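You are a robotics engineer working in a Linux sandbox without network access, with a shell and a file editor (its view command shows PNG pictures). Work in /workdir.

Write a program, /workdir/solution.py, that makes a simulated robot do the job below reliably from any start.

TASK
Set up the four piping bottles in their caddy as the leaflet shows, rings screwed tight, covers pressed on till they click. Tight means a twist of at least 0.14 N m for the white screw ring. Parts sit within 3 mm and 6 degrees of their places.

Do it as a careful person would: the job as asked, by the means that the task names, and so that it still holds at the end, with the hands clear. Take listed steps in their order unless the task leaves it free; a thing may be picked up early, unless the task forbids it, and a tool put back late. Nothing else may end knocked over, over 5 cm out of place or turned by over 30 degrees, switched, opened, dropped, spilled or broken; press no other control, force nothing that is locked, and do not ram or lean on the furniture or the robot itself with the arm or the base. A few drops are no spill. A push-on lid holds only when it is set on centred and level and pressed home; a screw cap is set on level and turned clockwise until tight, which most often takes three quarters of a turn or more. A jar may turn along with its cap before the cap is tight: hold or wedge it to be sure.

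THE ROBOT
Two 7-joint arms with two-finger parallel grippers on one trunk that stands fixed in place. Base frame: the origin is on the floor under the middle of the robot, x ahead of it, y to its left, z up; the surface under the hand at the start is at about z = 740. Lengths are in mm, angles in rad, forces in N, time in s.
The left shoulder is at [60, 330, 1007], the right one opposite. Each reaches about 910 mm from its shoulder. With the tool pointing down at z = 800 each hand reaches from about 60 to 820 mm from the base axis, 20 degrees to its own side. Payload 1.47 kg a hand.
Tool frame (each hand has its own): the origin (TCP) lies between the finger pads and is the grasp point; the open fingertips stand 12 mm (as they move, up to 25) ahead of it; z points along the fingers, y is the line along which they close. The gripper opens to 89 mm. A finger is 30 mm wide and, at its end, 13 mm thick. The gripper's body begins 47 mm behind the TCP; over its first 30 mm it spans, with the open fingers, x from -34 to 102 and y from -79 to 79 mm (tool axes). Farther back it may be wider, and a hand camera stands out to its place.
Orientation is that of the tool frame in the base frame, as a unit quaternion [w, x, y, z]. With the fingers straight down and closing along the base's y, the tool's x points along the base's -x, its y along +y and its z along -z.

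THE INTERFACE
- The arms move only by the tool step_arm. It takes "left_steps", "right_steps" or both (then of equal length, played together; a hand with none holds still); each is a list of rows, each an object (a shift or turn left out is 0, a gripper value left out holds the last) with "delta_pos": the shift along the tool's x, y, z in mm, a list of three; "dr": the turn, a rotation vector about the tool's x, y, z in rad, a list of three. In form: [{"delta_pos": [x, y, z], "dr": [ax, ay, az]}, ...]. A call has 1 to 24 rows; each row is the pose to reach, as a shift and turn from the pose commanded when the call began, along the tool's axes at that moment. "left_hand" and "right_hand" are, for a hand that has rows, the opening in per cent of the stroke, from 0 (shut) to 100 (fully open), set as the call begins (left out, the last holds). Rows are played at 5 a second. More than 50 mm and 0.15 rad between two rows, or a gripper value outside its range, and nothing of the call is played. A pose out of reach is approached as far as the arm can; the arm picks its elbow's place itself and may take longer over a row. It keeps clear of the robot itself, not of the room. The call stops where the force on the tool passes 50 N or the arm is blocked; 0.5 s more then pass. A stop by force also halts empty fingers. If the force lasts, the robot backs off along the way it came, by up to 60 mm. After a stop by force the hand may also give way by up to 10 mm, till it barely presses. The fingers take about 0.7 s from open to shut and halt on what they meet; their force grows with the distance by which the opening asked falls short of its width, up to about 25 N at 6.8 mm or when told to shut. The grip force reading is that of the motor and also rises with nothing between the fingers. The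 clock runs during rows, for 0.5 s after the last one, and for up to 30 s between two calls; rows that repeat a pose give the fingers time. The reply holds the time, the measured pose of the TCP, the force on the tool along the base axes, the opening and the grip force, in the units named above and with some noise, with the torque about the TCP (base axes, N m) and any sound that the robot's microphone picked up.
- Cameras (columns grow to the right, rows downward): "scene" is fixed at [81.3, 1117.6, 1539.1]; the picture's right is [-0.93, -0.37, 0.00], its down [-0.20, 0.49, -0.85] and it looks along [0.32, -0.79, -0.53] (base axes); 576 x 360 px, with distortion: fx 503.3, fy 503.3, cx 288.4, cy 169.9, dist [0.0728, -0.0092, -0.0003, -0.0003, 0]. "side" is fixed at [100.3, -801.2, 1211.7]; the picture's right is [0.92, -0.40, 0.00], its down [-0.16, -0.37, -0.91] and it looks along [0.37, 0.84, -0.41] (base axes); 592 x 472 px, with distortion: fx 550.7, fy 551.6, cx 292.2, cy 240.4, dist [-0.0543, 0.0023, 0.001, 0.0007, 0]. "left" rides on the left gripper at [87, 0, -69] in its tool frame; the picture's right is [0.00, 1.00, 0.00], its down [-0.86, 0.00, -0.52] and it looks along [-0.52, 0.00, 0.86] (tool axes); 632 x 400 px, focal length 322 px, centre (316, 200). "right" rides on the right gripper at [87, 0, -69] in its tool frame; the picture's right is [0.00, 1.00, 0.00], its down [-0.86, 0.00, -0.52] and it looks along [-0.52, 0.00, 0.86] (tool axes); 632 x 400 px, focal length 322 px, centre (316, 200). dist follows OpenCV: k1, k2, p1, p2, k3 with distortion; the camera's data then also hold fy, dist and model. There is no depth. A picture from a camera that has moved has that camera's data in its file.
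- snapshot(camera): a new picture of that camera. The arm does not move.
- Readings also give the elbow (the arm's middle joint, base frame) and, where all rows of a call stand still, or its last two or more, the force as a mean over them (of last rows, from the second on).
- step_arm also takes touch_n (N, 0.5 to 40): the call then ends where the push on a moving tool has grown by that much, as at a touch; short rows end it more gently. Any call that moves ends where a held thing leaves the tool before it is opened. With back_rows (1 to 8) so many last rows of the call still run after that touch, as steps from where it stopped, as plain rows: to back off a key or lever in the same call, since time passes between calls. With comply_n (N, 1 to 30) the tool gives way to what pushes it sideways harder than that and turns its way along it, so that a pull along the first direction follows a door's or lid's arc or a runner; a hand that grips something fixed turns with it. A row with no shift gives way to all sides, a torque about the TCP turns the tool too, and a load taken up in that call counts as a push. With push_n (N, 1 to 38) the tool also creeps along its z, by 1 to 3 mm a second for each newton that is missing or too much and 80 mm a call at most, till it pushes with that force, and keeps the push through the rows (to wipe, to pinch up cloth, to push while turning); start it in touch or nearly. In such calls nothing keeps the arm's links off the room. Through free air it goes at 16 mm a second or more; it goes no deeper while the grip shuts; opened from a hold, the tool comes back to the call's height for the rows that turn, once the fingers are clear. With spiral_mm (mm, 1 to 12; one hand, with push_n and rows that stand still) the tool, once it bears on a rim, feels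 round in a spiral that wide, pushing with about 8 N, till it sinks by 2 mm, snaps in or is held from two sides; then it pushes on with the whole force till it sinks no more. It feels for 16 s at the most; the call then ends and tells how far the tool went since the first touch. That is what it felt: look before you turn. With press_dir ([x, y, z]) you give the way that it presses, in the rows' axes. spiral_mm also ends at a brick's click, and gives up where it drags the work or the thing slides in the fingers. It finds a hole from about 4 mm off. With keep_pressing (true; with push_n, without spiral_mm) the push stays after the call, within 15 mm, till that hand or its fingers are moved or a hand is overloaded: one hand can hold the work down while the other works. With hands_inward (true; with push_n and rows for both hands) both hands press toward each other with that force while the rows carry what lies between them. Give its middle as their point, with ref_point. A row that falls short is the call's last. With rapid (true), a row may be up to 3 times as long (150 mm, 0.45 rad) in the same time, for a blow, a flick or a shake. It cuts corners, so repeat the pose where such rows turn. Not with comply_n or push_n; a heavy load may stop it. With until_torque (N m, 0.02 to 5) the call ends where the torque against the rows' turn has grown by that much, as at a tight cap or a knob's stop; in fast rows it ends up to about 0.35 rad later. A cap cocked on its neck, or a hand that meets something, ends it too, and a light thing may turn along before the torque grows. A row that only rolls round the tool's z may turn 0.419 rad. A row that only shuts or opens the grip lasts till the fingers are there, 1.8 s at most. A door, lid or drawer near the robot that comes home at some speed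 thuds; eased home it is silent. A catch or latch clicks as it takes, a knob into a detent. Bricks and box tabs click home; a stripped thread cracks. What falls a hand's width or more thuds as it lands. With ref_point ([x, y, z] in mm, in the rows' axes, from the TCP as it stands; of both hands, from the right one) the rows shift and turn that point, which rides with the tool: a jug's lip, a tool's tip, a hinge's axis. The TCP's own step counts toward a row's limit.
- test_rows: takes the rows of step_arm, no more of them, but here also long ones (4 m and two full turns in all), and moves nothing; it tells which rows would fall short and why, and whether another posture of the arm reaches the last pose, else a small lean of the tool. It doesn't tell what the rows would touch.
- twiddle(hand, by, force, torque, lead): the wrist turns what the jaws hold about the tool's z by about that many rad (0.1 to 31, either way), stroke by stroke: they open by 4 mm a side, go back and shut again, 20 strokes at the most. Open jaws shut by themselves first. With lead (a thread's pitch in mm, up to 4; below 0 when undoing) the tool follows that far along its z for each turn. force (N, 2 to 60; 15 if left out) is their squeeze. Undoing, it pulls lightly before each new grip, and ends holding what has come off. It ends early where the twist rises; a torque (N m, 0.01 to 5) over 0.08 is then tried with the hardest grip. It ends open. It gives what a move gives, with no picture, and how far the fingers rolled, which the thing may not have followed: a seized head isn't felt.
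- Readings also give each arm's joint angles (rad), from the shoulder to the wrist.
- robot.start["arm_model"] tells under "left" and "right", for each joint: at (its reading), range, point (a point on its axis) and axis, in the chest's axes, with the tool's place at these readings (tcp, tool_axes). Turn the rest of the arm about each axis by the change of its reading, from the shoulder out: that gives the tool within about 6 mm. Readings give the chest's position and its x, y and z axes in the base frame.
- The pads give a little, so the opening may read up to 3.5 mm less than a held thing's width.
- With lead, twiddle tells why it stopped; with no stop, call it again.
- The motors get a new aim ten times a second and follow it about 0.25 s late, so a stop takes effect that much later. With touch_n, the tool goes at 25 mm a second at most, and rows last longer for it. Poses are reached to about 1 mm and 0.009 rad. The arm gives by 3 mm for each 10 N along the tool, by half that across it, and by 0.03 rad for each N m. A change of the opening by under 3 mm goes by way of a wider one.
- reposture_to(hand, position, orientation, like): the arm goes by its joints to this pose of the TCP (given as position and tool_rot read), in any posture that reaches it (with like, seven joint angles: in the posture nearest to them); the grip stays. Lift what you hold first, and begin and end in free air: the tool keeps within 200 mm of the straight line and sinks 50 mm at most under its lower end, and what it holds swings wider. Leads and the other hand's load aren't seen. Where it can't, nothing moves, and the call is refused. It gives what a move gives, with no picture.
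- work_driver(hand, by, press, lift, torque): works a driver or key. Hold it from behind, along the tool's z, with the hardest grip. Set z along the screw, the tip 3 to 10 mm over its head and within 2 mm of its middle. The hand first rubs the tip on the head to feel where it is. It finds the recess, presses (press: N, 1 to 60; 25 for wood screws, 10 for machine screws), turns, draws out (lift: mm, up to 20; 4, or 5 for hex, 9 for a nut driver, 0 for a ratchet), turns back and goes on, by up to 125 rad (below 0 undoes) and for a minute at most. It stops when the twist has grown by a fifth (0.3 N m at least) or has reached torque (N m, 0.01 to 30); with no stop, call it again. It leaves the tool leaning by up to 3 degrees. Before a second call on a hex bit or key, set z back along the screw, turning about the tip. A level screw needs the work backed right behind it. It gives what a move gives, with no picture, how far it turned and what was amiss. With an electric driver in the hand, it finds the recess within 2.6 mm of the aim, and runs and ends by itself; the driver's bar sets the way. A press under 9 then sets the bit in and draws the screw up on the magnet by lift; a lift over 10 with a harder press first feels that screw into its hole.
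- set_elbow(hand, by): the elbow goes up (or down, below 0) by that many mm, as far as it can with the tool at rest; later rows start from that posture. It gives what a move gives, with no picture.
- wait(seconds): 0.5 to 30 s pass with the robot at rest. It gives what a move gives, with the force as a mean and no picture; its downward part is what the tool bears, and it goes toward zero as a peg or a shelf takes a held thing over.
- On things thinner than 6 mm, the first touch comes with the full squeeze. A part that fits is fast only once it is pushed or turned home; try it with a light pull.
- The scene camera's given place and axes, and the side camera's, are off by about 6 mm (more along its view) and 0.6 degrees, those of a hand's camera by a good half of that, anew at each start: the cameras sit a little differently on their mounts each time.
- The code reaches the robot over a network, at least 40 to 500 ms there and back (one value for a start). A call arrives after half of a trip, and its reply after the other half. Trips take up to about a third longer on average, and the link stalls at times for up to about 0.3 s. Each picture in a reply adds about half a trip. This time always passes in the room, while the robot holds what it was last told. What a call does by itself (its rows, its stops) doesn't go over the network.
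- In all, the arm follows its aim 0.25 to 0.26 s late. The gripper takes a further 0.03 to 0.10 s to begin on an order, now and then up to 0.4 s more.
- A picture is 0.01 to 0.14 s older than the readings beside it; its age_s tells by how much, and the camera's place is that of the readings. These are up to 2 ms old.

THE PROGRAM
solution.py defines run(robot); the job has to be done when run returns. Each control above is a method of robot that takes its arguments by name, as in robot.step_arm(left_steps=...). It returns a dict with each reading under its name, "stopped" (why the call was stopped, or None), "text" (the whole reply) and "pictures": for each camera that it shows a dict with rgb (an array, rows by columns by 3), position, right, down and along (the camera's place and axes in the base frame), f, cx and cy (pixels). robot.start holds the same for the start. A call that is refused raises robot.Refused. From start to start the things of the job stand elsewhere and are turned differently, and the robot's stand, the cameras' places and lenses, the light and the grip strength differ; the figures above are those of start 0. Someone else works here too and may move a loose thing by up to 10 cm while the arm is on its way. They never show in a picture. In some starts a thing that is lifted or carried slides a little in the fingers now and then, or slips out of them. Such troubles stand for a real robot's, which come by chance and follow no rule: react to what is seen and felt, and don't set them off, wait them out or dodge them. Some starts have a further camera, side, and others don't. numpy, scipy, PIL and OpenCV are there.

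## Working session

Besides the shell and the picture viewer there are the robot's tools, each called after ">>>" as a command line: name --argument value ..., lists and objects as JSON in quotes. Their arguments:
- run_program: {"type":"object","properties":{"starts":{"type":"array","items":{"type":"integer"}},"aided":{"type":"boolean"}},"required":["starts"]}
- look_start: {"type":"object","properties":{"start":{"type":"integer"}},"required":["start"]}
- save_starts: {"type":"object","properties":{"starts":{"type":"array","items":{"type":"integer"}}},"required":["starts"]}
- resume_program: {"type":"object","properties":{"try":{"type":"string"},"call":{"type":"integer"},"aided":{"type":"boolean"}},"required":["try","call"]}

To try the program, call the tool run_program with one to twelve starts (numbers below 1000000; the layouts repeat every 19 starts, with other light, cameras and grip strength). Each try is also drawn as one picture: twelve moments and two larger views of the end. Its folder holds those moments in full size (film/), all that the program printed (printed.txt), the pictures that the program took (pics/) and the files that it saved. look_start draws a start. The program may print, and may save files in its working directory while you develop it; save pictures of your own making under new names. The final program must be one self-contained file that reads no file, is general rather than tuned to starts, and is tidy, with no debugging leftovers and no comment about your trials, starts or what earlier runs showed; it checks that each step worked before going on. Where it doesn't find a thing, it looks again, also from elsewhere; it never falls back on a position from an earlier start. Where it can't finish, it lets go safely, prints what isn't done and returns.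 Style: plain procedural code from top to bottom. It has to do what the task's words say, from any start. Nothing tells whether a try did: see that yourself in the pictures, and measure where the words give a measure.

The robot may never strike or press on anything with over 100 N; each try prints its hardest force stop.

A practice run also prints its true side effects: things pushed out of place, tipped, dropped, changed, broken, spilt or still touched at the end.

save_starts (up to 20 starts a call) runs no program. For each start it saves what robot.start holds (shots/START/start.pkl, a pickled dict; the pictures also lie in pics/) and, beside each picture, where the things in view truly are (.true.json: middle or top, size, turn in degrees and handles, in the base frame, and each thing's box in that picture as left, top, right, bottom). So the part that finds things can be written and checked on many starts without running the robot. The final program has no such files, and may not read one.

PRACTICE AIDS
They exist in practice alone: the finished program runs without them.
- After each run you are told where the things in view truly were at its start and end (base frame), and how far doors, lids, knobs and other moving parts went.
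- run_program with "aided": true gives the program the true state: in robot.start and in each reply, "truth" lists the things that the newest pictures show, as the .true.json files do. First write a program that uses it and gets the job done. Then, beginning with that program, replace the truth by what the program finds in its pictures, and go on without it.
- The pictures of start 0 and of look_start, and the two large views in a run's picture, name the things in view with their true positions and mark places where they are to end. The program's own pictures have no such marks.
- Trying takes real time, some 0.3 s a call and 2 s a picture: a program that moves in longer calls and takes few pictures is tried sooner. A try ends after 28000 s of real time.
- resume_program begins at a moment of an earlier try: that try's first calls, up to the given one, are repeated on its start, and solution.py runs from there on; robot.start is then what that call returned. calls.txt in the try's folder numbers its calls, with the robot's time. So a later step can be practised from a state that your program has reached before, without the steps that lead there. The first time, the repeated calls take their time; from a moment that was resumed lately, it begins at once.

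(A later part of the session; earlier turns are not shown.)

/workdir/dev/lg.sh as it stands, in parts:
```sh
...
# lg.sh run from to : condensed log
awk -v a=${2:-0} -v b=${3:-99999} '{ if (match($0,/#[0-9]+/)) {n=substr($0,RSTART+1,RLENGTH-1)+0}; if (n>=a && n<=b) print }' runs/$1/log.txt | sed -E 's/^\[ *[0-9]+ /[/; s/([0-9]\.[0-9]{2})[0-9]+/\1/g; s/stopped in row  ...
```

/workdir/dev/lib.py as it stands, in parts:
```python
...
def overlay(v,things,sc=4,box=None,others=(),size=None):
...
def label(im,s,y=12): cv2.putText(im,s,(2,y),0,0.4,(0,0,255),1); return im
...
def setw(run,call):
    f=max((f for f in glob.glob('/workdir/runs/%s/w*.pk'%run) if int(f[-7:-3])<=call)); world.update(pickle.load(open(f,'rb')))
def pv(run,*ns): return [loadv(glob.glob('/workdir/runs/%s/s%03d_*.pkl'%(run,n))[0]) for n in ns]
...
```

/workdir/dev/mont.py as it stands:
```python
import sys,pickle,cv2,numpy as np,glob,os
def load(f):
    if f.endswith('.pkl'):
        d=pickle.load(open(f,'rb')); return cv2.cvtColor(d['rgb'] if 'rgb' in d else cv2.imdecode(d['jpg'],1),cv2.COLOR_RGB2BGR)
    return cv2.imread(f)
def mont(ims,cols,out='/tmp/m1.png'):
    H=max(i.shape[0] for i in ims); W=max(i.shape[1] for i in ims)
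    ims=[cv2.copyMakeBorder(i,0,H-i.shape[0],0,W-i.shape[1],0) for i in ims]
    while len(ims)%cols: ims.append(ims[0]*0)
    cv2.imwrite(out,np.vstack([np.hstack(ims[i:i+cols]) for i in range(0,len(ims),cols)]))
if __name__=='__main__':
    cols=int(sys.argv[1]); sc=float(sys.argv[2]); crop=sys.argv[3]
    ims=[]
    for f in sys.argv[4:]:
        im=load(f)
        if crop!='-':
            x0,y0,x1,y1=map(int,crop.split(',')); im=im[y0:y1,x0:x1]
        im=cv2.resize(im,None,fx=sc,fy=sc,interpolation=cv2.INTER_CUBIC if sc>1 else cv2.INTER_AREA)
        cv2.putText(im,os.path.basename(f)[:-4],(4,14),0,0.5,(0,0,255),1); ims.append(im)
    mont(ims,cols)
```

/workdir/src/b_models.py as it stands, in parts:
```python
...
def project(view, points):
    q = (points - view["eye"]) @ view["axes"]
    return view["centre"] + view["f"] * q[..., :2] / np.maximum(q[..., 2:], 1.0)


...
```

>>> run_program --starts '[95,96,97,98,99,100,101,102,103,104,105,106]'

```text
start 95: the program ran to its end; ended at 1887 s after 717 calls; force stops 0; side effects: none; picture: runs/025_start95/film.png
truly, at the start (base frame, mm): bottle caddy middle [404.0, 111.0, 761.0], turned 89.0 degrees; toffee bottle middle [638.0, -55.0, 798.0], turned -138.0 degrees; steel star nozzle middle [665.0, -273.0, 748.0], turned -171.0 degrees; chocolate bottle middle [418.0, 433.0, 798.0], turned -113.0 degrees; steel star nozzle middle [438.0, -309.0, 760.0], turned 25.0 degrees; raspberry bottle middle [642.0, 140.0, 798.0], turned 156.0 degrees; steel star nozzle middle [325.0, -17.0, 756.0], turned 9.0 degrees; pistachio bottle middle [350.0, 327.0, 798.0], turned 94.0 degrees; steel star nozzle middle [567.0, 22.0, 756.0], turned 61.0 degrees; white screw ring middle [362.0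, -95.0, 749.0], turned 80.0 degrees; orange tip cover middle [439.0, -90.0, 757.0], turned -10.0 degrees; white screw ring middle [486.0, -18.0, 749.0], turned -172.0 degrees; brown tip cover middle [665.0, -188.0, 757.0], turned -26.0 degrees; white screw ring middle [447.0, -377.0, 749.0], turned -179.0 degrees; pink tip cover middle [592.0, -378.0, 757.0], turned -92.0 degrees; white screw ring middle [569.0, -77.0, 749.0], turned -115.0 degrees
truly, at the end (base frame, mm): bottle caddy middle [404.0, 111.0, 761.0], turned 89.0 degrees; toffee bottle middle [401.0, -2.0, 806.0], turned 178.0 degrees; steel star nozzle middle [400.0, -2.0, 870.0], turned -163.0 degrees; chocolate bottle middle [402.0, 74.0, 806.0], turned -91.0 degrees; steel star nozzle middle [405.0, 149.0, 870.0], turned 81.0 degrees; raspberry bottle middle [405.0, 149.0, 806.0], turned 179.0 degrees; steel star nozzle middle [403.0, 74.0, 870.0], turned 25.0 degrees; pistachio bottle middle [406.0, 224.0, 806.0], turned -1.0 degrees; steel star nozzle middle [405.0, 224.0, 870.0], turned 91.0 degrees; white screw ring middle [402.0, 74.0, 849.0], turned -171.0 degrees; orange tip cover middle [401.0, -2.0, 875.0], turned -75.0 degrees; white screw ring middle [406.0, 224.0, 849.0], turned 156.0 degrees; brown tip cover middle [402.0, 74.0, 875.0], turned -15.0 degrees; white screw ring middle [401.0, -2.0, 849.0], turned -10.0 degrees; pink tip cover middle [405.0, 149.0, 875.0], turned -16.0 degrees; white screw ring middle [405.0, 149.0, 849.0], turned -6.0 degrees
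All four bottles are set up.

start 96: the program ran to its end; ended at 1897 s after 707 calls; force stops 0; side effects: none; picture: runs/025_start96/film.png
truly, at the start (base frame, mm): bottle caddy middle [450.0, 140.0, 761.0], turned 73.0 degrees; toffee bottle middle [454.0, -133.0, 798.0], turned -175.0 degrees; steel star nozzle middle [593.0, -203.0, 756.0], turned 86.0 degrees; chocolate bottle middle [664.0, 91.0, 798.0], turned -163.0 degrees; steel star nozzle middle [589.0, -158.0, 756.0], turned 152.0 degrees; raspberry bottle middle [589.0, -1.0, 798.0], turned 16.0 degrees; steel star nozzle middle [488.0, -295.0, 752.0], turned -57.0 degrees; pistachio bottle middle [667.0, 229.0, 798.0], turned -64.0 degrees; steel star nozzle middle [422.0, -373.0, 760.0], turned -170.0 degrees; white screw ring middle [431.0, -53.0, 749.0], turned -2.0 degrees; orange tip cover middle [564.0, -68.0, 757.0], turned -153.0 degrees; white screw ring middle [748.0, -354.0, 749.0], turned 149.0 degrees; brown tip cover middle [623.0, -74.0, 757.0], turned 162.0 degrees; white screw ring middle [469.0, -492.0, 749.0], turned 141.0 degrees; pink tip cover middle [789.0, -416.0, 757.0], turned 98.0 degrees; white screw ring middle [375.0, -138.0, 749.0], turned -103.0 degrees
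truly, at the end (base frame, mm): bottle caddy middle [450.0, 140.0, 761.0], turned 73.0 degrees; toffee bottle middle [418.0, 32.0, 806.0], turned -106.0 degrees; steel star nozzle middle [461.0, 176.0, 870.0], turned 110.0 degrees; chocolate bottle middle [439.0, 104.0, 806.0], turned -106.0 degrees; steel star nozzle middle [482.0, 247.0, 870.0], turned 135.0 degrees; raspberry bottle middle [461.0, 176.0, 806.0], turned 73.0 degrees; steel star nozzle middle [417.0, 32.0, 870.0], turned 53.0 degrees; pistachio bottle middle [482.0, 247.0, 806.0], turned -16.0 degrees; steel star nozzle middle [442.0, 105.0, 871.0], turned -98.0 degrees; white screw ring middle [482.0, 247.0, 849.0], turned 40.0 degrees; orange tip cover middle [418.0, 32.0, 875.0], turned -140.0 degrees; white screw ring middle [439.0, 104.0, 849.0], turned -38.0 degrees; brown tip cover middle [440.0, 104.0, 877.0], turned 142.0 degrees; white screw ring middle [418.0, 32.0, 849.0], turned -5.0 degrees; pink tip cover middle [461.0, 176.0, 875.0], turned 125.0 degrees; white screw ring middle [461.0, 176.0, 849.0], turned 80.0 degrees
All four bottles are set up.

start 97: the program crashed; ended at 1392 s after 669 calls; force stops 0; side effects: none; picture: runs/025_start97/film.png
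truly, at the start (base frame, mm): bottle caddy middle [449.0, -35.0, 761.0], turned -87.0 degrees; toffee bottle middle [547.0, -105.0, 798.0], turned 131.0 degrees; steel star nozzle middle [530.0, -328.0, 760.0], turned -156.0 degrees; chocolate bottle middle [595.0, 136.0, 798.0], turned 115.0 degrees; steel star nozzle middle [363.0, -140.0, 756.0], turned 127.0 degrees; raspberry bottle middle [630.0, 10.0, 798.0], turned 95.0 degrees; steel star nozzle middle [690.0, -65.0, 756.0], turned -153.0 degrees; pistachio bottle middle [545.0, 63.0, 798.0], turned 3.0 degrees; steel star nozzle middle [512.0, -245.0, 760.0], turned 121.0 degrees; white screw ring middle [441.0, -291.0, 753.0], turned -64.0 degrees; orange tip cover middle [632.0, -111.0, 757.0], turned -97.0 degrees; white screw ring middle [738.0, -400.0, 749.0], turned -125.0 degrees; brown tip cover middle [633.0, -60.0, 757.0], turned 97.0 degrees; white screw ring middle [521.0, -491.0, 749.0], turned -101.0 degrees; pink tip cover middle [667.0, -186.0, 757.0], turned 77.0 degrees; white screw ring middle [496.0, -403.0, 753.0], turned -94.0 degrees
truly, at the end (base frame, mm): bottle caddy middle [449.0, -35.0, 761.0], turned -87.0 degrees; toffee bottle middle [442.0, 76.0, 806.0], turned -177.0 degrees; steel star nozzle middle [530.0, -328.0, 760.0], turned -156.0 degrees; chocolate bottle middle [447.0, 1.0, 806.0], turned -177.0 degrees; steel star nozzle middle [363.0, -140.0, 756.0], turned 127.0 degrees; raspberry bottle middle [702.0, -45.0, 768.0], turned 53.0 degrees; steel star nozzle middle [698.0, -189.0, 748.0], turned 118.0 degrees; pistachio bottle middle [455.0, -148.0, 806.0], turned -87.0 degrees; steel star nozzle middle [512.0, -245.0, 760.0], turned 121.0 degrees; white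 screw ring middle [441.0, -291.0, 753.0], turned -64.0 degrees; orange tip cover middle [632.0, -111.0, 757.0], turned -97.0 degrees; white screw ring middle [738.0, -400.0, 749.0], turned -125.0 degrees; brown tip cover middle [633.0, -60.0, 757.0], turned 97.0 degrees; white screw ring middle [521.0, -491.0, 749.0], turned -101.0 degrees; pink tip cover middle [665.0, -186.0, 757.0], turned 75.0 degrees; white screw ring middle [496.0, -403.0, 753.0], turned -94.0 degrees
Traceback (most recent call last):
  File "solution.py", line 1715, in run
    (_MAIN or _run)(robot)
    ~~~~~~~~~~~~~~~^^^^^^^
  File "solution.py", line 1648, in run
    do_job(robot)
    ~~~~~~^^^^^^^
  File "solution.py", line 1639, in do_job
    set_up(robot, kind, flavour)
    ~~~~~~^^^^^^^^^^^^^^^^^^^^^^
  File "solution.py", line 1523, in set_up
    mark(kind, flavour)
    ~~~~^^^^^^^^^^^^^^^
  File "solution.py", line 1694, in mark
    mark('end'); raise SystemError('watchdog')
                 ^^^^^^^^^^^^^^^^^^^^^^^^^^^^^
SystemError: watchdog

start 98: the program ran to its end; ended at 2008 s after 820 calls; force stops 0; side effects: none; picture: runs/025_start98/film.png
truly, at the start (base frame, mm): bottle caddy middle [530.0, 92.0, 761.0], turned -1.0 degrees; toffee bottle middle [652.0, -167.0, 798.0], turned -110.0 degrees; steel star nozzle middle [442.0, -339.0, 760.0], turned -19.0 degrees; chocolate bottle middle [708.0, 246.0, 798.0], turned 174.0 degrees; steel star nozzle middle [376.0, -98.0, 756.0], turned 71.0 degrees; raspberry bottle middle [417.0, 181.0, 798.0], turned -171.0 degrees; steel star nozzle middle [511.0, 17.0, 756.0], turned -86.0 degrees; pistachio bottle middle [546.0, 317.0, 798.0], turned -113.0 degrees; steel star nozzle middle [487.0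, -472.0, 748.0], turned -128.0 degrees; white screw ring middle [468.0, -44.0, 749.0], turned -58.0 degrees; orange tip cover middle [370.0, -258.0, 757.0], turned 47.0 degrees; white screw ring middle [630.0, -302.0, 753.0], turned 27.0 degrees; brown tip cover middle [627.0, -105.0, 757.0], turned 138.0 degrees; white screw ring middle [366.0, -337.0, 749.0], turned -34.0 degrees; pink tip cover middle [713.0, -129.0, 757.0], turned 147.0 degrees; white screw ring middle [495.0, -172.0, 749.0], turned 158.0 degrees
truly, at the end (base frame, mm): bottle caddy middle [530.0, 92.0, 761.0], turned -1.0 degrees; toffee bottle middle [418.0, 94.0, 806.0], turned -91.0 degrees; steel star nozzle middle [493.0, 93.0, 870.0], turned 12.0 degrees; chocolate bottle middle [493.0, 93.0, 806.0], turned -91.0 degrees; steel star nozzle middle [568.0, 92.0, 870.0], turned -143.0 degrees; raspberry bottle middle [568.0, 92.0, 806.0], turned -91.0 degrees; pistachio bottle middle [643.0, 91.0, 806.0], turned 1.0 degrees; steel star nozzle middle [643.0, 91.0, 870.0], turned -49.0 degrees; white screw ring middle [418.0, 94.0, 849.0], turned 96.0 degrees; orange tip cover middle [418.0, 94.0, 875.0], turned 77.0 degrees; white screw ring middle [568.0, 92.0, 849.0], turned -43.0 degrees; brown tip cover middle [493.0, 93.0, 875.0], turned -176.0 degrees; white screw ring middle [643.0, 91.0, 849.0], turned 35.0 degrees; pink tip cover middle [568.0, 92.0, 875.0], turned 162.0 degrees; white screw ring middle [493.0, 93.0, 849.0], turned -63.0 degrees; green tip cover middle [643.0, 91.0, 875.0], turned -87.0 degrees
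All four bottles are set up.

start 99: the program ran to its end; ended at 1883 s after 685 calls; force stops 0; side effects: none; picture: runs/025_start99/film.png
truly, at the start (base frame, mm): bottle caddy middle [494.0, 98.0, 761.0], turned -68.0 degrees; toffee bottle middle [570.0, 294.0, 798.0], turned 11.0 degrees; steel star nozzle middle [514.0, -165.0, 756.0], turned -165.0 degrees; chocolate bottle middle [676.0, 278.0, 798.0], turned -26.0 degrees; steel star nozzle middle [561.0, -385.0, 760.0], turned 110.0 degrees; raspberry bottle middle [667.0, 118.0, 798.0], turned 97.0 degrees; steel star nozzle middle [628.0, -102.0, 756.0], turned 81.0 degrees; pistachio bottle middle [736.0, 72.0, 798.0], turned -64.0 degrees; steel star nozzle middle [662.0, -57.0, 756.0], turned -106.0 degrees; white screw ring middle [489.0, -262.0, 753.0], turned -134.0 degrees; orange tip cover middle [515.0, -102.0, 757.0], turned 69.0 degrees; white screw ring middle [727.0, -118.0, 749.0], turned 88.0 degrees; brown tip cover middle [447.0, -143.0, 757.0], turned 115.0 degrees; white screw ring middle [510.0, -486.0, 749.0], turned 155.0 degrees; pink tip cover middle [816.0, -365.0, 757.0], turned 160.0 degrees; white screw ring middle [621.0, -318.0, 753.0], turned 55.0 degrees
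truly, at the end (base frame, mm): bottle caddy middle [494.0, 98.0, 761.0], turned -68.0 degrees; toffee bottle middle [451.0, 202.0, 806.0], turned -68.0 degrees; steel star nozzle middle [509.0, 63.0, 870.0], turned -113.0 degrees; chocolate bottle middle [480.0, 133.0, 806.0], turned 23.0 degrees; steel star nozzle middle [538.0, -6.0, 870.0], turned 159.0 degrees; raspberry bottle middle [509.0, 63.0, 806.0], turned -158.0 degrees; steel star nozzle middle [479.0, 133.0, 870.0], turned 161.0 degrees; pistachio bottle middle [537.0, -6.0, 806.0], turned 22.0 degrees; steel star nozzle middle [451.0, 202.0, 870.0], turned 3.0 degrees; white screw ring middle [480.0, 133.0, 849.0], turned 179.0 degrees; orange tip cover middle [451.0, 202.0, 875.0], turned 38.0 degrees; white screw ring middle [451.0, 202.0, 849.0], turned -122.0 degrees; brown tip cover middle [480.0, 133.0, 875.0], turned 133.0 degrees; white screw ring middle [537.0, -6.0, 849.0], turned -13.0 degrees; pink tip cover middle [509.0, 63.0, 875.0], turned 135.0 degrees; white screw ring middle [509.0, 63.0, 849.0], turned -143.0 degrees
All four bottles are set up.

start 100: the program ran to its end; ended at 2114 s after 898 calls; force stops 0; side effects: none; picture: runs/025_start100/film.png
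truly, at the start (base frame, mm): bottle caddy middle [428.0, -59.0, 761.0], turned -86.0 degrees; toffee bottle middle [546.0, -110.0, 798.0], turned 38.0 degrees; steel star nozzle middle [627.0, -387.0, 760.0], turned -144.0 degrees; chocolate bottle middle [707.0, 50.0, 798.0], turned 143.0 degrees; steel star nozzle middle [623.0, -94.0, 756.0], turned -6.0 degrees; raspberry bottle middle [596.0, 49.0, 798.0], turned 96.0 degrees; steel star nozzle middle [707.0, -142.0, 756.0], turned -150.0 degrees; pistachio bottle middle [537.0, 169.0, 798.0], turned 42.0 degrees; steel star nozzle middle [551.0, -214.0, 756.0], turned -28.0 degrees; white screw ring middle [504.0, -408.0, 753.0], turned -43.0 degrees; orange tip cover middle [354.0, -296.0, 757.0], turned -79.0 degrees; white screw ring middle [353.0, -367.0, 749.0], turned 0.0 degrees; brown tip cover middle [699.0, -347.0, 757.0], turned -174.0 degrees; white screw ring middle [626.0, -437.0, 753.0], turned 8.0 degrees; pink tip cover middle [450.0, -304.0, 761.0], turned 14.0 degrees; white screw ring middle [452.0, -528.0, 749.0], turned -41.0 degrees
truly, at the end (base frame, mm): bottle caddy middle [428.0, -59.0, 761.0], turned -86.0 degrees; toffee bottle middle [420.0, 54.0, 806.0], turned 94.0 degrees; steel star nozzle middle [436.0, -172.0, 870.0], turned -53.0 degrees; chocolate bottle middle [425.0, -21.0, 806.0], turned 94.0 degrees; steel star nozzle middle [420.0, 54.0, 870.0], turned 1.0 degrees; raspberry bottle middle [430.0, -96.0, 806.0], turned -176.0 degrees; steel star nozzle middle [430.0, -96.0, 870.0], turned -133.0 degrees; pistachio bottle middle [436.0, -172.0, 806.0], turned 94.0 degrees; steel star nozzle middle [425.0, -21.0, 870.0], turned 36.0 degrees; white screw ring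 middle [425.0, -21.0, 849.0], turned 152.0 degrees; orange tip cover middle [420.0, 54.0, 875.0], turned -93.0 degrees; white screw ring middle [420.0, 54.0, 849.0], turned 176.0 degrees; brown tip cover middle [425.0, -21.0, 875.0], turned -102.0 degrees; white screw ring middle [430.0, -96.0, 849.0], turned 162.0 degrees; pink tip cover middle [430.0, -96.0, 875.0], turned 122.0 degrees; white screw ring middle [436.0, -172.0, 849.0], turned -161.0 degrees
All four bottles are set up.

start 101: the program ran to its end; ended at 2202 s after 908 calls; force stops 0; side effects: none; picture: runs/025_start101/film.png
truly, at the start (base frame, mm): bottle caddy middle [364.0, 64.0, 761.0], turned 121.0 degrees; toffee bottle middle [420.0, -141.0, 798.0], turned -133.0 degrees; steel star nozzle middle [619.0, -448.0, 756.0], turned -63.0 degrees; chocolate bottle middle [546.0, -4.0, 798.0], turned 59.0 degrees; steel star nozzle middle [371.0, -602.0, 753.0], turned 49.0 degrees; raspberry bottle middle [520.0, -176.0, 798.0], turned -40.0 degrees; steel star nozzle middle [565.0, -106.0, 756.0], turned -162.0 degrees; pistachio bottle middle [521.0, 145.0, 798.0], turned -111.0 degrees; steel star nozzle middle [425.0, -202.0, 756.0], turned 80.0 degrees; white screw ring middle [341.0, -409.0, 753.0], turned -105.0 degrees; orange tip cover middle [614.0, -321.0, 757.0], turned 18.0 degrees; white screw ring middle [262.0, -143.0, 749.0], turned -9.0 degrees; brown tip cover middle [622.0, -167.0, 757.0], turned 131.0 degrees; white screw ring middle [279.0, -334.0, 749.0], turned 56.0 degrees; pink tip cover middle [318.0, -507.0, 757.0], turned 37.0 degrees; white screw ring middle [298.0, -224.0, 749.0], turned 50.0 degrees
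truly, at the end (base frame, mm): bottle caddy middle [364.0, 64.0, 761.0], turned 121.0 degrees; toffee bottle middle [422.0, -32.0, 806.0], turned -61.0 degrees; steel star nozzle middle [383.0, 32.0, 870.0], turned 116.0 degrees; chocolate bottle middle [384.0, 32.0, 806.0], turned 120.0 degrees; steel star nozzle middle [422.0, -32.0, 870.0], turned 14.0 degrees; raspberry bottle middle [344.0, 97.0, 806.0], turned 31.0 degrees; steel star nozzle middle [305.0, 160.0, 870.0], turned -146.0 degrees; pistachio bottle middle [305.0, 160.0, 806.0], turned -59.0 degrees; steel star nozzle middle [344.0, 96.0, 870.0], turned 136.0 degrees; white screw ring middle [422.0, -32.0, 849.0], turned 58.0 degrees; orange tip cover middle [422.0, -32.0, 875.0], turned 167.0 degrees; white screw ring middle [305.0, 160.0, 849.0], turned 150.0 degrees; brown tip cover middle [384.0, 32.0, 875.0], turned 175.0 degrees; white screw ring middle [384.0, 32.0, 849.0], turned -23.0 degrees; pink tip cover middle [344.0, 97.0, 875.0], turned 137.0 degrees; white screw ring middle [344.0, 97.0, 849.0], turned -167.0 degrees
All four bottles are set up.

start 102: the program ran to its end; ended at 1986 s after 712 calls; force stops 0; side effects: none; picture: runs/025_start102/film.png
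truly, at the start (base frame, mm): bottle caddy middle [392.0, 229.0, 761.0], turned 56.0 degrees; toffee bottle middle [502.0, -1.0, 798.0], turned 10.0 degrees; steel star nozzle middle [315.0, 7.0, 756.0], turned -155.0 degrees; chocolate bottle middle [588.0, 153.0, 798.0], turned 94.0 degrees; steel star nozzle middle [297.0, -168.0, 756.0], turned -117.0 degrees; raspberry bottle middle [588.0, -100.0, 798.0], turned -120.0 degrees; steel star nozzle middle [566.0, 38.0, 756.0], turned 109.0 degrees; pistachio bottle middle [438.0, 38.0, 798.0], turned -2.0 degrees; steel star nozzle middle [360.0, -337.0, 760.0], turned -144.0 degrees; white screw ring middle [657.0, -279.0, 749.0], turned 41.0 degrees; orange tip cover middle [599.0, -264.0, 757.0], turned -91.0 degrees; white screw ring middle [257.0, 25.0, 749.0], turned -36.0 degrees; brown tip cover middle [595.0, -194.0, 757.0], turned 32.0 degrees; white screw ring middle [482.0, -82.0, 749.0], turned 38.0 degrees; pink tip cover middle [528.0, -453.0, 757.0], turned -170.0 degrees; white screw ring middle [279.0, -282.0, 749.0], turned 16.0 degrees
truly, at the end (base frame, mm): bottle caddy middle [392.0, 229.0, 761.0], turned 56.0 degrees; toffee bottle middle [328.0, 136.0, 806.0], turned 56.0 degrees; steel star nozzle middle [412.0, 259.0, 870.0], turned -81.0 degrees; chocolate bottle middle [371.0, 199.0, 806.0], turned 146.0 degrees; steel star nozzle middle [370.0, 198.0, 870.0], turned -92.0 degrees; raspberry bottle middle [413.0, 260.0, 806.0], turned 146.0 degrees; steel star nozzle middle [455.0, 321.0, 870.0], turned 140.0 degrees; pistachio bottle middle [455.0, 322.0, 806.0], turned 56.0 degrees; steel star nozzle middle [327.0, 137.0, 870.0], turned -87.0 degrees; white screw ring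 middle [371.0, 199.0, 849.0], turned -136.0 degrees; orange tip cover middle [328.0, 136.0, 875.0], turned 84.0 degrees; white screw ring middle [455.0, 322.0, 849.0], turned 161.0 degrees; brown tip cover middle [371.0, 199.0, 875.0], turned 150.0 degrees; white screw ring middle [413.0, 260.0, 849.0], turned -171.0 degrees; pink tip cover middle [413.0, 260.0, 875.0], turned -80.0 degrees; white screw ring middle [328.0, 136.0, 849.0], turned -147.0 degrees
All four bottles are set up.

start 103: the program ran to its end; ended at 2009 s after 749 calls; force stops 0; side effects: none; picture: runs/025_start103/film.png
truly, at the start (base frame, mm): bottle caddy middle [403.0, 18.0, 761.0], turned -90.0 degrees; toffee bottle middle [552.0, 264.0, 798.0], turned 104.0 degrees; steel star nozzle middle [490.0, -10.0, 756.0], turned -115.0 degrees; chocolate bottle middle [450.0, 260.0, 798.0], turned 179.0 degrees; steel star nozzle middle [382.0, -162.0, 748.0], turned 72.0 degrees; raspberry bottle middle [315.0, -122.0, 798.0], turned 161.0 degrees; steel star nozzle middle [599.0, 23.0, 756.0], turned -32.0 degrees; pistachio bottle middle [719.0, 184.0, 798.0], turned 58.0 degrees; steel star nozzle middle [600.0, -455.0, 748.0], turned 2.0 degrees; white screw ring middle [703.0, -395.0, 749.0], turned 146.0 degrees; orange tip cover middle [572.0, -27.0, 757.0], turned 46.0 degrees; white screw ring middle [558.0, -352.0, 753.0], turned -178.0 degrees; brown tip cover middle [539.0, -429.0, 757.0], turned -64.0 degrees; white screw ring middle [325.0, -371.0, 749.0], turned 29.0 degrees; pink tip cover middle [411.0, -279.0, 761.0], turned -122.0 degrees; white screw ring middle [502.0, -98.0, 749.0], turned -67.0 degrees
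truly, at the end (base frame, mm): bottle caddy middle [403.0, 18.0, 761.0], turned -91.0 degrees; toffee bottle middle [404.0, 131.0, 806.0], turned -1.0 degrees; steel star nozzle middle [404.0, 55.0, 870.0], turned 49.0 degrees; chocolate bottle middle [404.0, 56.0, 806.0], turned 179.0 degrees; steel star nozzle middle [402.0, -19.0, 870.0], turned -2.0 degrees; raspberry bottle middle [402.0, -19.0, 806.0], turned 179.0 degrees; steel star nozzle middle [404.0, 131.0, 870.0], turned -61.0 degrees; pistachio bottle middle [402.0, -95.0, 806.0], turned -1.0 degrees; steel star nozzle middle [402.0, -95.0, 870.0], turned 1.0 degrees; white screw ring middle [402.0, -95.0, 849.0], turned -23.0 degrees; orange tip cover middle [404.0, 131.0, 875.0], turned 14.0 degrees; white screw ring middle [404.0, 56.0, 849.0], turned 51.0 degrees; brown tip cover middle [404.0, 56.0, 875.0], turned 25.0 degrees; white screw ring middle [402.0, -19.0, 849.0], turned -41.0 degrees; pink tip cover middle [402.0, -19.0, 875.0], turned -136.0 degrees; white screw ring middle [404.0, 131.0, 849.0], turned -62.0 degrees
All four bottles are set up.

start 104: the program ran to its end; ended at 1797 s after 674 calls; force stops 0; side effects: none; picture: runs/025_start104/film.png
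truly, at the start (base frame, mm): bottle caddy middle [386.0, 22.0, 761.0], turned -99.0 degrees; toffee bottle middle [377.0, 227.0, 798.0], turned 135.0 degrees; steel star nozzle middle [513.0, -135.0, 756.0], turned -25.0 degrees; chocolate bottle middle [521.0, 182.0, 798.0], turned 120.0 degrees; steel star nozzle middle [564.0, -152.0, 756.0], turned -125.0 degrees; raspberry bottle middle [565.0, 289.0, 798.0], turned 177.0 degrees; steel star nozzle middle [669.0, -308.0, 756.0], turned 25.0 degrees; pistachio bottle middle [526.0, 20.0, 798.0], turned 48.0 degrees; steel star nozzle middle [535.0, 93.0, 756.0], turned -68.0 degrees; white screw ring middle [700.0, -410.0, 749.0], turned -26.0 degrees; orange tip cover middle [589.0, 7.0, 757.0], turned 117.0 degrees; white screw ring middle [643.0, -198.0, 749.0], turned -24.0 degrees; brown tip cover middle [397.0, -324.0, 761.0], turned 78.0 degrees; white screw ring middle [337.0, -394.0, 749.0], turned -21.0 degrees; pink tip cover middle [328.0, -310.0, 757.0], turned -38.0 degrees; white screw ring middle [476.0, -359.0, 753.0], turned 9.0 degrees
truly, at the end (base frame, mm): bottle caddy middle [386.0, 22.0, 761.0], turned -99.0 degrees; toffee bottle middle [403.0, 133.0, 806.0], turned 171.0 degrees; steel star nozzle middle [392.0, 59.0, 870.0], turned 27.0 degrees; chocolate bottle middle [392.0, 59.0, 806.0], turned 83.0 degrees; steel star nozzle middle [380.0, -16.0, 870.0], turned -87.0 degrees; raspberry bottle middle [380.0, -15.0, 806.0], turned 172.0 degrees; steel star nozzle middle [369.0, -89.0, 870.0], turned -159.0 degrees; pistachio bottle middle [369.0, -89.0, 806.0], turned 81.0 degrees; white screw ring middle [369.0, -89.0, 849.0], turned 179.0 degrees; orange tip cover middle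 [403.0, 133.0, 875.0], turned 137.0 degrees; white screw ring middle [403.0, 133.0, 849.0], turned -93.0 degrees; brown tip cover middle [392.0, 59.0, 875.0], turned 123.0 degrees; white screw ring middle [380.0, -15.0, 849.0], turned -94.0 degrees; pink tip cover middle [380.0, -15.0, 875.0], turned 95.0 degrees; white screw ring middle [392.0, 59.0, 849.0], turned -24.0 degrees; green tip cover middle [369.0, -89.0, 875.0], turned 77.0 degrees
All four bottles are set up.

start 105: the program ran to its end; ended at 1753 s after 654 calls; force stops 0; side effects: none; picture: runs/025_start105/film.png
truly, at the start (base frame, mm): bottle caddy middle [421.0, -57.0, 761.0], turned -97.0 degrees; toffee bottle middle [634.0, 119.0, 798.0], turned -31.0 degrees; steel star nozzle middle [805.0, -324.0, 756.0], turned -16.0 degrees; chocolate bottle middle [638.0, 37.0, 798.0], turned 22.0 degrees; steel star nozzle middle [743.0, -244.0, 756.0], turned 77.0 degrees; raspberry bottle middle [542.0, 310.0, 798.0], turned -150.0 degrees; steel star nozzle middle [496.0, -484.0, 756.0], turned -85.0 degrees; pistachio bottle middle [690.0, -52.0, 798.0], turned -172.0 degrees; steel star nozzle middle [598.0, -392.0, 760.0], turned 172.0 degrees; white screw ring middle [612.0, -261.0, 753.0], turned 77.0 degrees; orange tip cover middle [711.0, -191.0, 757.0], turned -162.0 degrees; white screw ring middle [518.0, -107.0, 749.0], turned 50.0 degrees; brown tip cover middle [663.0, -111.0, 757.0], turned 19.0 degrees; white screw ring middle [598.0, -68.0, 749.0], turned 112.0 degrees; pink tip cover middle [752.0, -368.0, 757.0], turned 39.0 degrees; white screw ring middle [387.0, -266.0, 749.0], turned -66.0 degrees
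truly, at the end (base frame, mm): bottle caddy middle [421.0, -57.0, 761.0], turned -97.0 degrees; toffee bottle middle [435.0, 55.0, 806.0], turned -97.0 degrees; steel star nozzle middle [425.0, -19.0, 870.0], turned 96.0 degrees; chocolate bottle middle [425.0, -19.0, 806.0], turned 83.0 degrees; steel star nozzle middle [435.0, 55.0, 870.0], turned 116.0 degrees; raspberry bottle middle [416.0, -93.0, 806.0], turned -97.0 degrees; steel star nozzle middle [407.0, -168.0, 870.0], turned -28.0 degrees; pistachio bottle middle [406.0, -168.0, 806.0], turned -97.0 degrees; steel star nozzle middle [416.0, -94.0, 870.0], turned -134.0 degrees; white screw ring middle [416.0, -93.0, 849.0], turned -88.0 degrees; orange tip cover middle [435.0, 55.0, 875.0], turned -122.0 degrees; white screw ring middle [425.0, -19.0, 849.0], turned 62.0 degrees; brown tip cover middle [425.0, -19.0, 875.0], turned 59.0 degrees; white screw ring middle [435.0, 55.0, 849.0], turned -100.0 degrees; pink tip cover middle [416.0, -93.0, 875.0], turned 100.0 degrees; white screw ring middle [406.0, -168.0, 849.0], turned -84.0 degrees
All four bottles are set up.

start 106: the program ran to its end; ended at 1965 s after 783 calls; force stops 0; side effects: none; picture: runs/025_start106/film.png
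truly, at the start (base frame, mm): bottle caddy middle [305.0, 30.0, 761.0], turned -87.0 degrees; toffee bottle middle [484.0, -6.0, 798.0], turned -37.0 degrees; steel star nozzle middle [481.0, -78.0, 756.0], turned 5.0 degrees; chocolate bottle middle [495.0, 212.0, 798.0], turned 107.0 degrees; steel star nozzle middle [619.0, 41.0, 756.0], turned -5.0 degrees; raspberry bottle middle [578.0, 286.0, 798.0], turned 92.0 degrees; steel star nozzle middle [512.0, 56.0, 756.0], turned -150.0 degrees; pistachio bottle middle [404.0, 260.0, 798.0], turned 168.0 degrees; steel star nozzle middle [554.0, -121.0, 756.0], turned -121.0 degrees; white screw ring middle [610.0, -20.0, 749.0], turned -55.0 degrees; orange tip cover middle [521.0, -278.0, 761.0], turned 62.0 degrees; white screw ring middle [333.0, -209.0, 753.0], turned -113.0 degrees; brown tip cover middle [404.0, -132.0, 757.0], turned -124.0 degrees; white screw ring middle [395.0, -345.0, 753.0], turned 144.0 degrees; pink tip cover middle [565.0, -439.0, 757.0], turned 166.0 degrees; white screw ring middle [320.0, -437.0, 749.0], turned 173.0 degrees
truly, at the end (base frame, mm): bottle caddy middle [305.0, 30.0, 761.0], turned -87.0 degrees; toffee bottle middle [300.0, 142.0, 806.0], turned 3.0 degrees; steel star nozzle middle [306.0, -7.0, 870.0], turned -11.0 degrees; chocolate bottle middle [303.0, 67.0, 806.0], turned -177.0 degrees; steel star nozzle middle [303.0, 68.0, 870.0], turned 61.0 degrees; raspberry bottle middle [306.0, -7.0, 806.0], turned -87.0 degrees; steel star nozzle middle [299.0, 141.0, 870.0], turned -130.0 degrees; pistachio bottle middle [311.0, -83.0, 806.0], turned -176.0 degrees; steel star nozzle middle [310.0, -83.0, 870.0], turned -177.0 degrees; white screw ring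 middle [300.0, 142.0, 849.0], turned 58.0 degrees; orange tip cover middle [300.0, 142.0, 875.0], turned 79.0 degrees; white screw ring middle [303.0, 67.0, 849.0], turned 3.0 degrees; brown tip cover middle [303.0, 67.0, 875.0], turned -44.0 degrees; white screw ring middle [306.0, -7.0, 849.0], turned -56.0 degrees; pink tip cover middle [306.0, -7.0, 875.0], turned -85.0 degrees; white screw ring middle [311.0, -83.0, 849.0], turned -14.0 degrees
All four bottles are set up.
```

```bash
cd /workdir; grep -n -E 'sweep|=====' runs/025_start97/log.txt | cut -c1-70 | awk '{printf "%s | ", $0}' | sed -E 's/real [0-9]+ cpu [0-9]+//g; s/[0-9]+:\[ *[0-9]+ //g; s/=====//g; s/ +/ /g'; echo; grep -E 'thud|held thing' runs/025_*/moves.txt | cut -c1-210 | sed -E "s/\{.*\}//"; awk '/===== bottle raspberry/{f++} f>=1 && f<=4' runs/025_start97/log.txt | sed -E 's/^\[ *[0-9]+ /[/; s/([0-9]\.[0-9]{2})[0-9]+/\1/g; s/stopped in row [0-9]+ \((left|right) hand\): the force on the t[a-z]*/TOUCH/; s/ +/ /g' | grep -v 'lower.*None' | cut -c1-200 | head -40
```

```text
#76 p34] bottle toffee | #105 p41] bottle chocolate | #139 p48] bottle raspberry | #158 p52] bottle raspberry | #289 p112] bottle pistachio | #321 p119] bottle raspberry | #335 p123] bottle raspberry | #358 p127] bottle raspberry | #381 p131] bottle raspberry | #453 p159] bottle raspberry | #524 p187] bottle raspberry | #596 p215] bottle raspberry | #669 p243] end | 
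runs/025_start100/moves.txt:#653 p159 [ 1688] step_arm right [718.5 -89.3 957.7] F [0.0, -0.6, 0.9] gap 0.0  ['heard: thud', 'stopped in row 10 (right hand): the held thing left the tool; the comm']
runs/025_start100/moves.txt:#817 p201 [ 2036] reposture_to right [ 597.8 -137.   960.9] F [-0.5, 0.4, 0.6] gap 7.4 {'hand': 'right', 'position': [598.0228349124791, -136.82554902644546, 960.7], 'orientation': [
runs/025_start100/moves.txt:#818 p201 [ 2037] reposture_to right [ 599.  -137.2  958.9] F [-0.3, 0.2, 1.2] gap 0.0 {'hand': 'right', 'position': [603.7680559484454, -146.70555590477449, 960.7], 'orientation': [
runs/025_start106/moves.txt:#161 p52 [  305] reposture_to left [306.4  -9.  985.3] F [-0.2, 0.5, 0.4] gap 0.0 {'hand': 'left', 'position': [307.0968308120851, -8.674329897794754, 985.0], 'orientation': [-3.2867
runs/025_start98/moves.txt:#266 p73 [  500] step_arm left [376.4 -98.5 793.3] F [0.5, 0.3, 0.4] gap 0.2  ['stopped in row 7 (left hand): the held thing left the tool; the comman']
[#139 p48] ===== bottle raspberry real 533 cpu 82
[#147 p51] round [630.2 9.6 798.4] ['nU0.49(691,-65,756)', 'cUto0.72(632,-112,755)', 'cUch0.74(633,-60,756)', 'bUpi0.56(545,63,799)', 'bUra0.62(630,10,799)']
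[#147 p51] plan ('left', array([630. , 10.2, 825.7, 4.3, 0. ]), 68.0, 44.0, False, 'room 29.1')
[#152 p52] hover bUra0.62(630,10,799) shift [ 0.4 -0.2 -0.5] match 0.67
[#157 p52] closed 44.1 27.9 [0.1 0.1 0.3] [-0.7, -0.6, 0.8]
[#158 p52] ===== bottle raspberry real 575 cpu 86
[#166 p55] round [630. 10.2 798.9] ['cUto0.72(632,-112,756)', 'cUch0.74(633,-60,756)', 'bUpi0.57(545,63,798)', 'bLra0.26(700,-47,766)']
[#175 p58] round [699.8 -46.9 766.5] ['cUto0.74(632,-111,756)', 'cUch0.70(633,-60,756)', 'bLra0.32(700,-47,767)']
[#213 p75] swing right [ 518.4 -254.3 985. -7.8 0. ] off [-0.3 -0.1 -0.1] [ 0.4 -0. -0.4 0. -0. -0. 0. ] None
[#226 p82] survey ['cUpi0.70(659,-468,757)', 'rU0.67(737,-400,749)', 'rU0.75(441,-291,754)', 'rU0.69(521,-491,750)', 'rU0.75(496,-403,754)', 'nU0.51(363,-140,755)', 'nU0.52(530,-328,760)', 'nU0.52(512
[#232 p85] round [700.1 -47.3 766.4] ['cUto0.75(632,-111,756)', 'cUch0.70(633,-60,756)', 'bLra0.35(701,-46,767)']
[#270 p102] swing right [ 521.6 -383.1 985. -23.8 0. ] off [-0.4 -0.3 0.4] [ 0.4 -0. -0.4 -0. -0. 0. 0. ] None
[#283 p109] survey ['cUpi0.72(659,-468,757)', 'rU0.68(737,-400,749)', 'rU0.75(441,-291,754)', 'rU0.63(521,-491,749)', 'rU0.74(496,-403,754)', 'nU0.54(362,-140,756)', 'nU0.52(530,-328,760)', 'nU0.52(51
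[#289 p112] round [701.4 -45.1 769.1] ['cUto0.74(632,-111,756)', 'cUch0.71(633,-60,756)', 'bLra0.36(702,-45,767)']
[#289 p112] ===== bottle pistachio real 1323 cpu 392
[#297 p115] round [545.5 63. 798.8] ['bUpi0.59(545,63,799)']
[#297 p115] plan ('left', array([545.4, 63.2, 825.4, 92.1, 0. ]), 68.0, 44.0, False, 'room 22.5')
[#302 p116] hover bUpi0.59(545,63,799) shift [-0.4 0.4 -0.4] match 0.70
[#308 p116] closed 44.0 28.0 [ 0.2 0.4 -0.3] [0.0, 0.2, -0.1]
[#312 p117] seat caddy [-0.1 -0.1 0. ] 0.80
[#314 p118] grip 0.51 [-0.5 -0.2 84.7] was [ 0.6 0. 84.1] axis [ -0.3 0.1 -100. ] was [ -0.3 -0. -100. ]
[#314 p118] seat caddy [0.4 0.1 0.1] 0.78
[#318 p118] lower left left 5.5 TOUCH [1.0, -0.8, -0.8]
[#321 p119] seated bottle [ 0.5 -0.2 0.1] 0.53
[#321 p119] ===== bottle raspberry real 1419 cpu 402
[#329 p122] round [701.7 -45.3 767.5] ['cUto0.74(632,-111,757)', 'bLra0.39(702,-45,768)', 'cUch0.70(633,-60,756)']
[#329 p122] plan ('right', array([707.8, -50.3, 781.9, -38.7, -25.8]), 68.0, 44.0, False, 'room 5.7')
[#335 p123] hover bLra0.45(702,-45,768) shift [0.6 0.3 0.1] match 0.30
[#335 p123] ===== bottle raspberry real 1460 cpu 411
[#344 p126] round [701.8 -45.4 768.2] ['cUto0.75(632,-111,756)', 'bLra0.41(701,-47,769)', 'cUch0.70(633,-60,756)']
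[#344 p126] plan ('left', array([707. , -51.3, 782.5, 142.4, 25.8]), 68.0, 44.0, False, 'room 4.8')
[#351 p127] hover bLra0.45(701,-47,769) shift [ 1.5 0.4 -0.2] match 0.46
[#356 p127] closed 56.3 27.3 [ 0.3 -0.2 0. ] [-1.1, 0.6, -0.5]
```

```bash
cd /workdir; awk '/=====/{f=($0 ~ /chocolate/ && $0 !~ /bottle/)} f' runs/025_start96/log.txt | sed -E 's/^\[ *[0-9]+ /[/; s/([0-9]\.[0-9]{2})[0-9]+/\1/g; s/stopped in row [0-9]+ \((left|right) hand\): the force on the t[a-z]*/TOUCH/; s/ +/ /g' | grep -v -E 'lower.*None|round' | cut -c1-260 | head -60
```

```text
[#268 p76] ===== nozzle chocolate real 902 cpu 124
[#275 p79] plan ('right', array([ 421.4, -372.6, 773.9, 285. , 0. ]), 43.5, 19.5, False, 'room 30.0')
[#281 p80] hover nU0.41(421,-373,760) shift [ 0.7 -0.3 0. ] match 0.46
[#284 p80] closed 18.9 27.7 [ 0.1 -0.4 -0.4] [0.7, -0.3, -0.1]
[#288 p81] seat bottle [ 0.9 -0.6 -0. ] 0.49
[#290 p82] grip 0.56 [-0.7 0. 30.4] was [ 0.3 0. 29.6] axis [ 0.1 -1.4 -100. ] was [ 0.3 -0.2 -100. ]
[#290 p82] seat bottle [ 0.1 -0.2 -0. ] 0.48
[#293 p82] lower right left 4.1 TOUCH [0.1, -0.2, 0.9]
[#296 p83] seated nozzle [-0.1 -0.1 -2.2] 0.61
[#462 p113] ===== ring chocolate real 1793 cpu 175
[#470 p116] plan ('right', array([ 746.3, -352. , 768.4, 315. , -8.6]), 57.5, 33.5, False, 'room 29.1')
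[#476 p117] hover rU0.69(748,-354,749) shift [ 0.5 -0.7 -0.2] match 0.68
[#481 p117] closed 32.3 28.2 [0.1 0.1 0.3] [0.2, -0.5, -0.1]
[#485 p118] seat bottle [ 0.1 -0.1 -0. ] 0.54
[#485 p118] nozzle there 0.69
[#487 p119] grip 0.68 [ 0.1 0. 31. ] was [ 2.2 0. 29.3] axis [-15.5 -0.4 -98.8] was [-15.1 -0.4 -98.9]
[#487 p119] seat bottle [ 0.3 -0.1 -0. ] 0.55
[#491 p119] lower right left 6.2 TOUCH [0.9, 0.0, -1.8]
[#494 p120] seated ring [ 0. 0.1 -0.9] 0.41
[#494 p120] ===== tighten chocolate real 1874 cpu 180
[#497 p121] seat bottle [-2.1 0.6 0. ] 0.53
[#502 p121] twiddle ['clock: 1317.6', 'fingers rolled: 18.32', 'strokes: 7'] [ 0.8 0.6 -6. ]
[#503 p121] twiddle ['clock: 1374.3', 'fingers rolled: 10.48', 'strokes: 6', 'stopped: the twist at the wrist rose to the torque asked for'] [ 0.3 -0.5 -7.7]
[#506 p122] height ring [ 0. 0.1 91.6] 0.38
[#628 p145] ===== cover chocolate real 2476 cpu 201
[#635 p148] plan ('right', array([623.5, -73.8, 774.8, 345. , 0. ]), 48.0, 24.0, False, 'room 30.0')
[#641 p149] hover cUch0.75(623,-74,755) shift [ 0.5 -0.2 0. ] match 0.82
[#646 p149] closed 24.5 27.8 [0.4 0. 0. ] [-0.4, 0.6, 0.8]
[#650 p150] seat bottle [ 1. -0.4 -0. ] 0.61
[#652 p151] grip 0.59 [ 0.5 -0.2 35.4] was [ 0.5 0.1 36. ] axis [ 0.2 0.9 -100. ] was [ -0.3 -0.4 -100. ]
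[#652 p151] seat bottle [ 0.4 -0.1 -0. ] 0.57
[#658 p151] lower right left 11.2 TOUCH [0.7, -0.2, 0.3]
[#659 p151] press left 16.8 [-1.7, -4.6, 0.6] 2
[#662 p152] seated cover [ 0. -0. 4.1] 0.28
[#662 p152] ===== press chocolate real 2576 cpu 211
[#666 p153] seat bottle [-1.5 0.9 0. ] 0.51
[#669 p153] lower left left 11.0 TOUCH [-0.1, 0.0, -0.7]
[#670 p153] press left 18.5 [-1.1, -0.4, 1.8] 2
[#673 p154] height cover [ 0.4 0.6 110. ] 0.84
```

```bash
cd /workdir; cat > /tmp/a.py <<'E'
exec(open('/workdir/dev/lib.py').read())
ims=[]; run='025_start96'; setw(run,662)
for v in pv(run,83,118,120,121,122,145,150,151,152,153,154,155):
    c=np.array((439,104,868.)); p=project(v,c); h=int(32*322/np.linalg.norm(v['eye']-c)); box=(int(p[0])-h,int(p[1])-h,2*h,2*h)
    ims.append(label(overlay(v,[],box=box,size=280),v['file'][-14:-4]))
mont(ims,4)
E
python3 /tmp/a.py; awk '{n=substr($1,2)+0} (n>=657 && n<=661)||(n>=669&&n<=671)' runs/025_start96/moves.txt | cut -c1-230; grep -h -E "press left" runs/025_*/log.txt | awk '{print $6, $7,$8,$9,$10}' | tr '\n' ';' | cut -c1-1500; grep -c '===== press' runs/025_*/log.txt | tr '\n' ' '
```

```text
#657 p151 [ 1787] step_arm right [441.1 103.3 928.5] F [-0.1, -0.6, -0.5] gap 24.5 {} []
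#658 p151 [ 1790] step_arm right [441.5 103.8 899.3] F [0.7, -0.2, 0.3] gap 24.5 {'touch_n': 3.5} ['stopped in row 12 (right hand): the force on the tool changed by as mu']
#659 p151 [ 1795] step_arm right [442.2 100.6 894.9] F [-1.7, -4.6, 0.6] gap 26.8 {'touch_n': 24} ['stopped in row 18 (right hand): the force on the tool changed by as mu']
#660 p151 [ 1797] step_arm right [441.6 102.3 896.8] F [0.5, -0.6, -1.3] gap 33.3 {'right_hand': 38.24521934758155} []
#661 p151 [ 1799] step_arm right [441.6 102.  966.8] F [0.6, 0.3, -0.3] gap 33.3 {} []
#669 p153 [ 1816] step_arm left [439.4 103.8 921.1] F [-0.1, 0.0, -0.7] gap 0.1 {'touch_n': 4.0} ['stopped in row 17 (left hand): the force on the tool changed by as muc']
#670 p153 [ 1820] step_arm left [441.6 102.2 917.6] F [-1.1, -0.4, 1.8] gap 0.1 {'touch_n': 25} ['stopped in row 18 (left hand): the force on the tool changed by as muc']
#671 p153 [ 1822] step_arm left [441.5 102.1 966.1] F [-0.4, -0.3, 0.0] gap 0.1 {} []
11.6 [-4.6, -4.5, 17.9] 1;15.2 [-0.8, -0.6, 2.8] 2;11.1 [-3.6, -2.4, 19.7] 3;9.5 [-5.2, -3.2, 18.4] 4;14.8 [-2.4, -4.2, 21.4] 1;14.0 [-2.1, -5.5, 21.7] 2;10.3 [-2.9, -3.4, 16.8] 3;14.5 [-0.1, -0.5, -3.2] 4;13.0 [-7.5, -0.7, 22.3] 1;14.7 [0.9, 0.6, -0.9] 2;12.8 [-3.1, -5.3, 18.8] 3;14.2 [-4.2, -7.2, 22.8] 4;13.9 [1.2, -0.6, -2.5] 1;11.8 [-4.0, -3.6, 18.2] 2;14.2 [-0.8, -0.8, 2.2] 3;9.5 [-3.6, 5.0, 16.8] 4;14.9 [-3.7, -6.1, 21.7] 1;21.6 [-0.3, -0.4, 0.2] 1;22.1 [-1.0, 0.3, 2.0] 2;13.1 [-3.8, -6.1, 21.8] 3;12.0 [-3.4, -3.4, 22.0] 4;14.3 [-4.0, -4.1, 21.7] 1;13.5 [0.2, -5.1, 22.6] 2;15.7 [1.3, 0.3, 1.0] 3;15.8 [-0.2, -1.2, 1.1] 4;15.8 [-0.8, -0.4, 0.8] 1;15.1 [0.1, -0.4, 1.7] 2;13.1 [-3.8, -4.6, 23.1] 3;14.0 [-3.7, 4.7, 23.0] 4;14.7 [-3.6, -6.5, 20.1] 1;14.7 [-3.1, -6.9, 19.7] 2;14.3 [-5.1, -5.6, 21.9] 3;13.6 [-1.0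, 0.2, 1.0] 4;15.0 [-0.8, -2.6, 16.9] 1;13.8 [-5.1, -4.2, 19.2] 2;16.8 [-1.7, -4.6, 0.6] 2;18.5 [-1.1, -0.4, 1.8] 2;14.1 [-0.3, -0.1, 1.3] 3;16.3 [0.2, -1.2, -0.8] 1;15.9 [-6.2, -5.2, 20.6] 2;14.9 [-6.6, -6.8, 21.5] 3;20.9 [-1.7, -0.8, 20.4] 3;22.0 [0.5, 0.3, 2.9] 4;5.6 [-1.3, 1.9, 11.3] 1;12.8 [-2.5, -1.9, 16.4] 2;14.4 [-4.4, -2.1, 20.9] 3;14.3 [-5.9, -3.5, 20.7] 4;
runs/025_start100/log.txt:0 runs/025_start101/log.txt:0 runs/025_start102/log.txt:0 runs/025_start103/log.txt:0 runs/025_start104/log.txt:1 runs/025_start105/log.txt:0 runs/025_start106/log.txt:0 runs/025_start95/log.txt:0 runs/025_start96/log.txt:1 runs/025_start97/log.txt:0 runs/025_start98/log.txt:1 runs/025_start99/log.txt:0 
```

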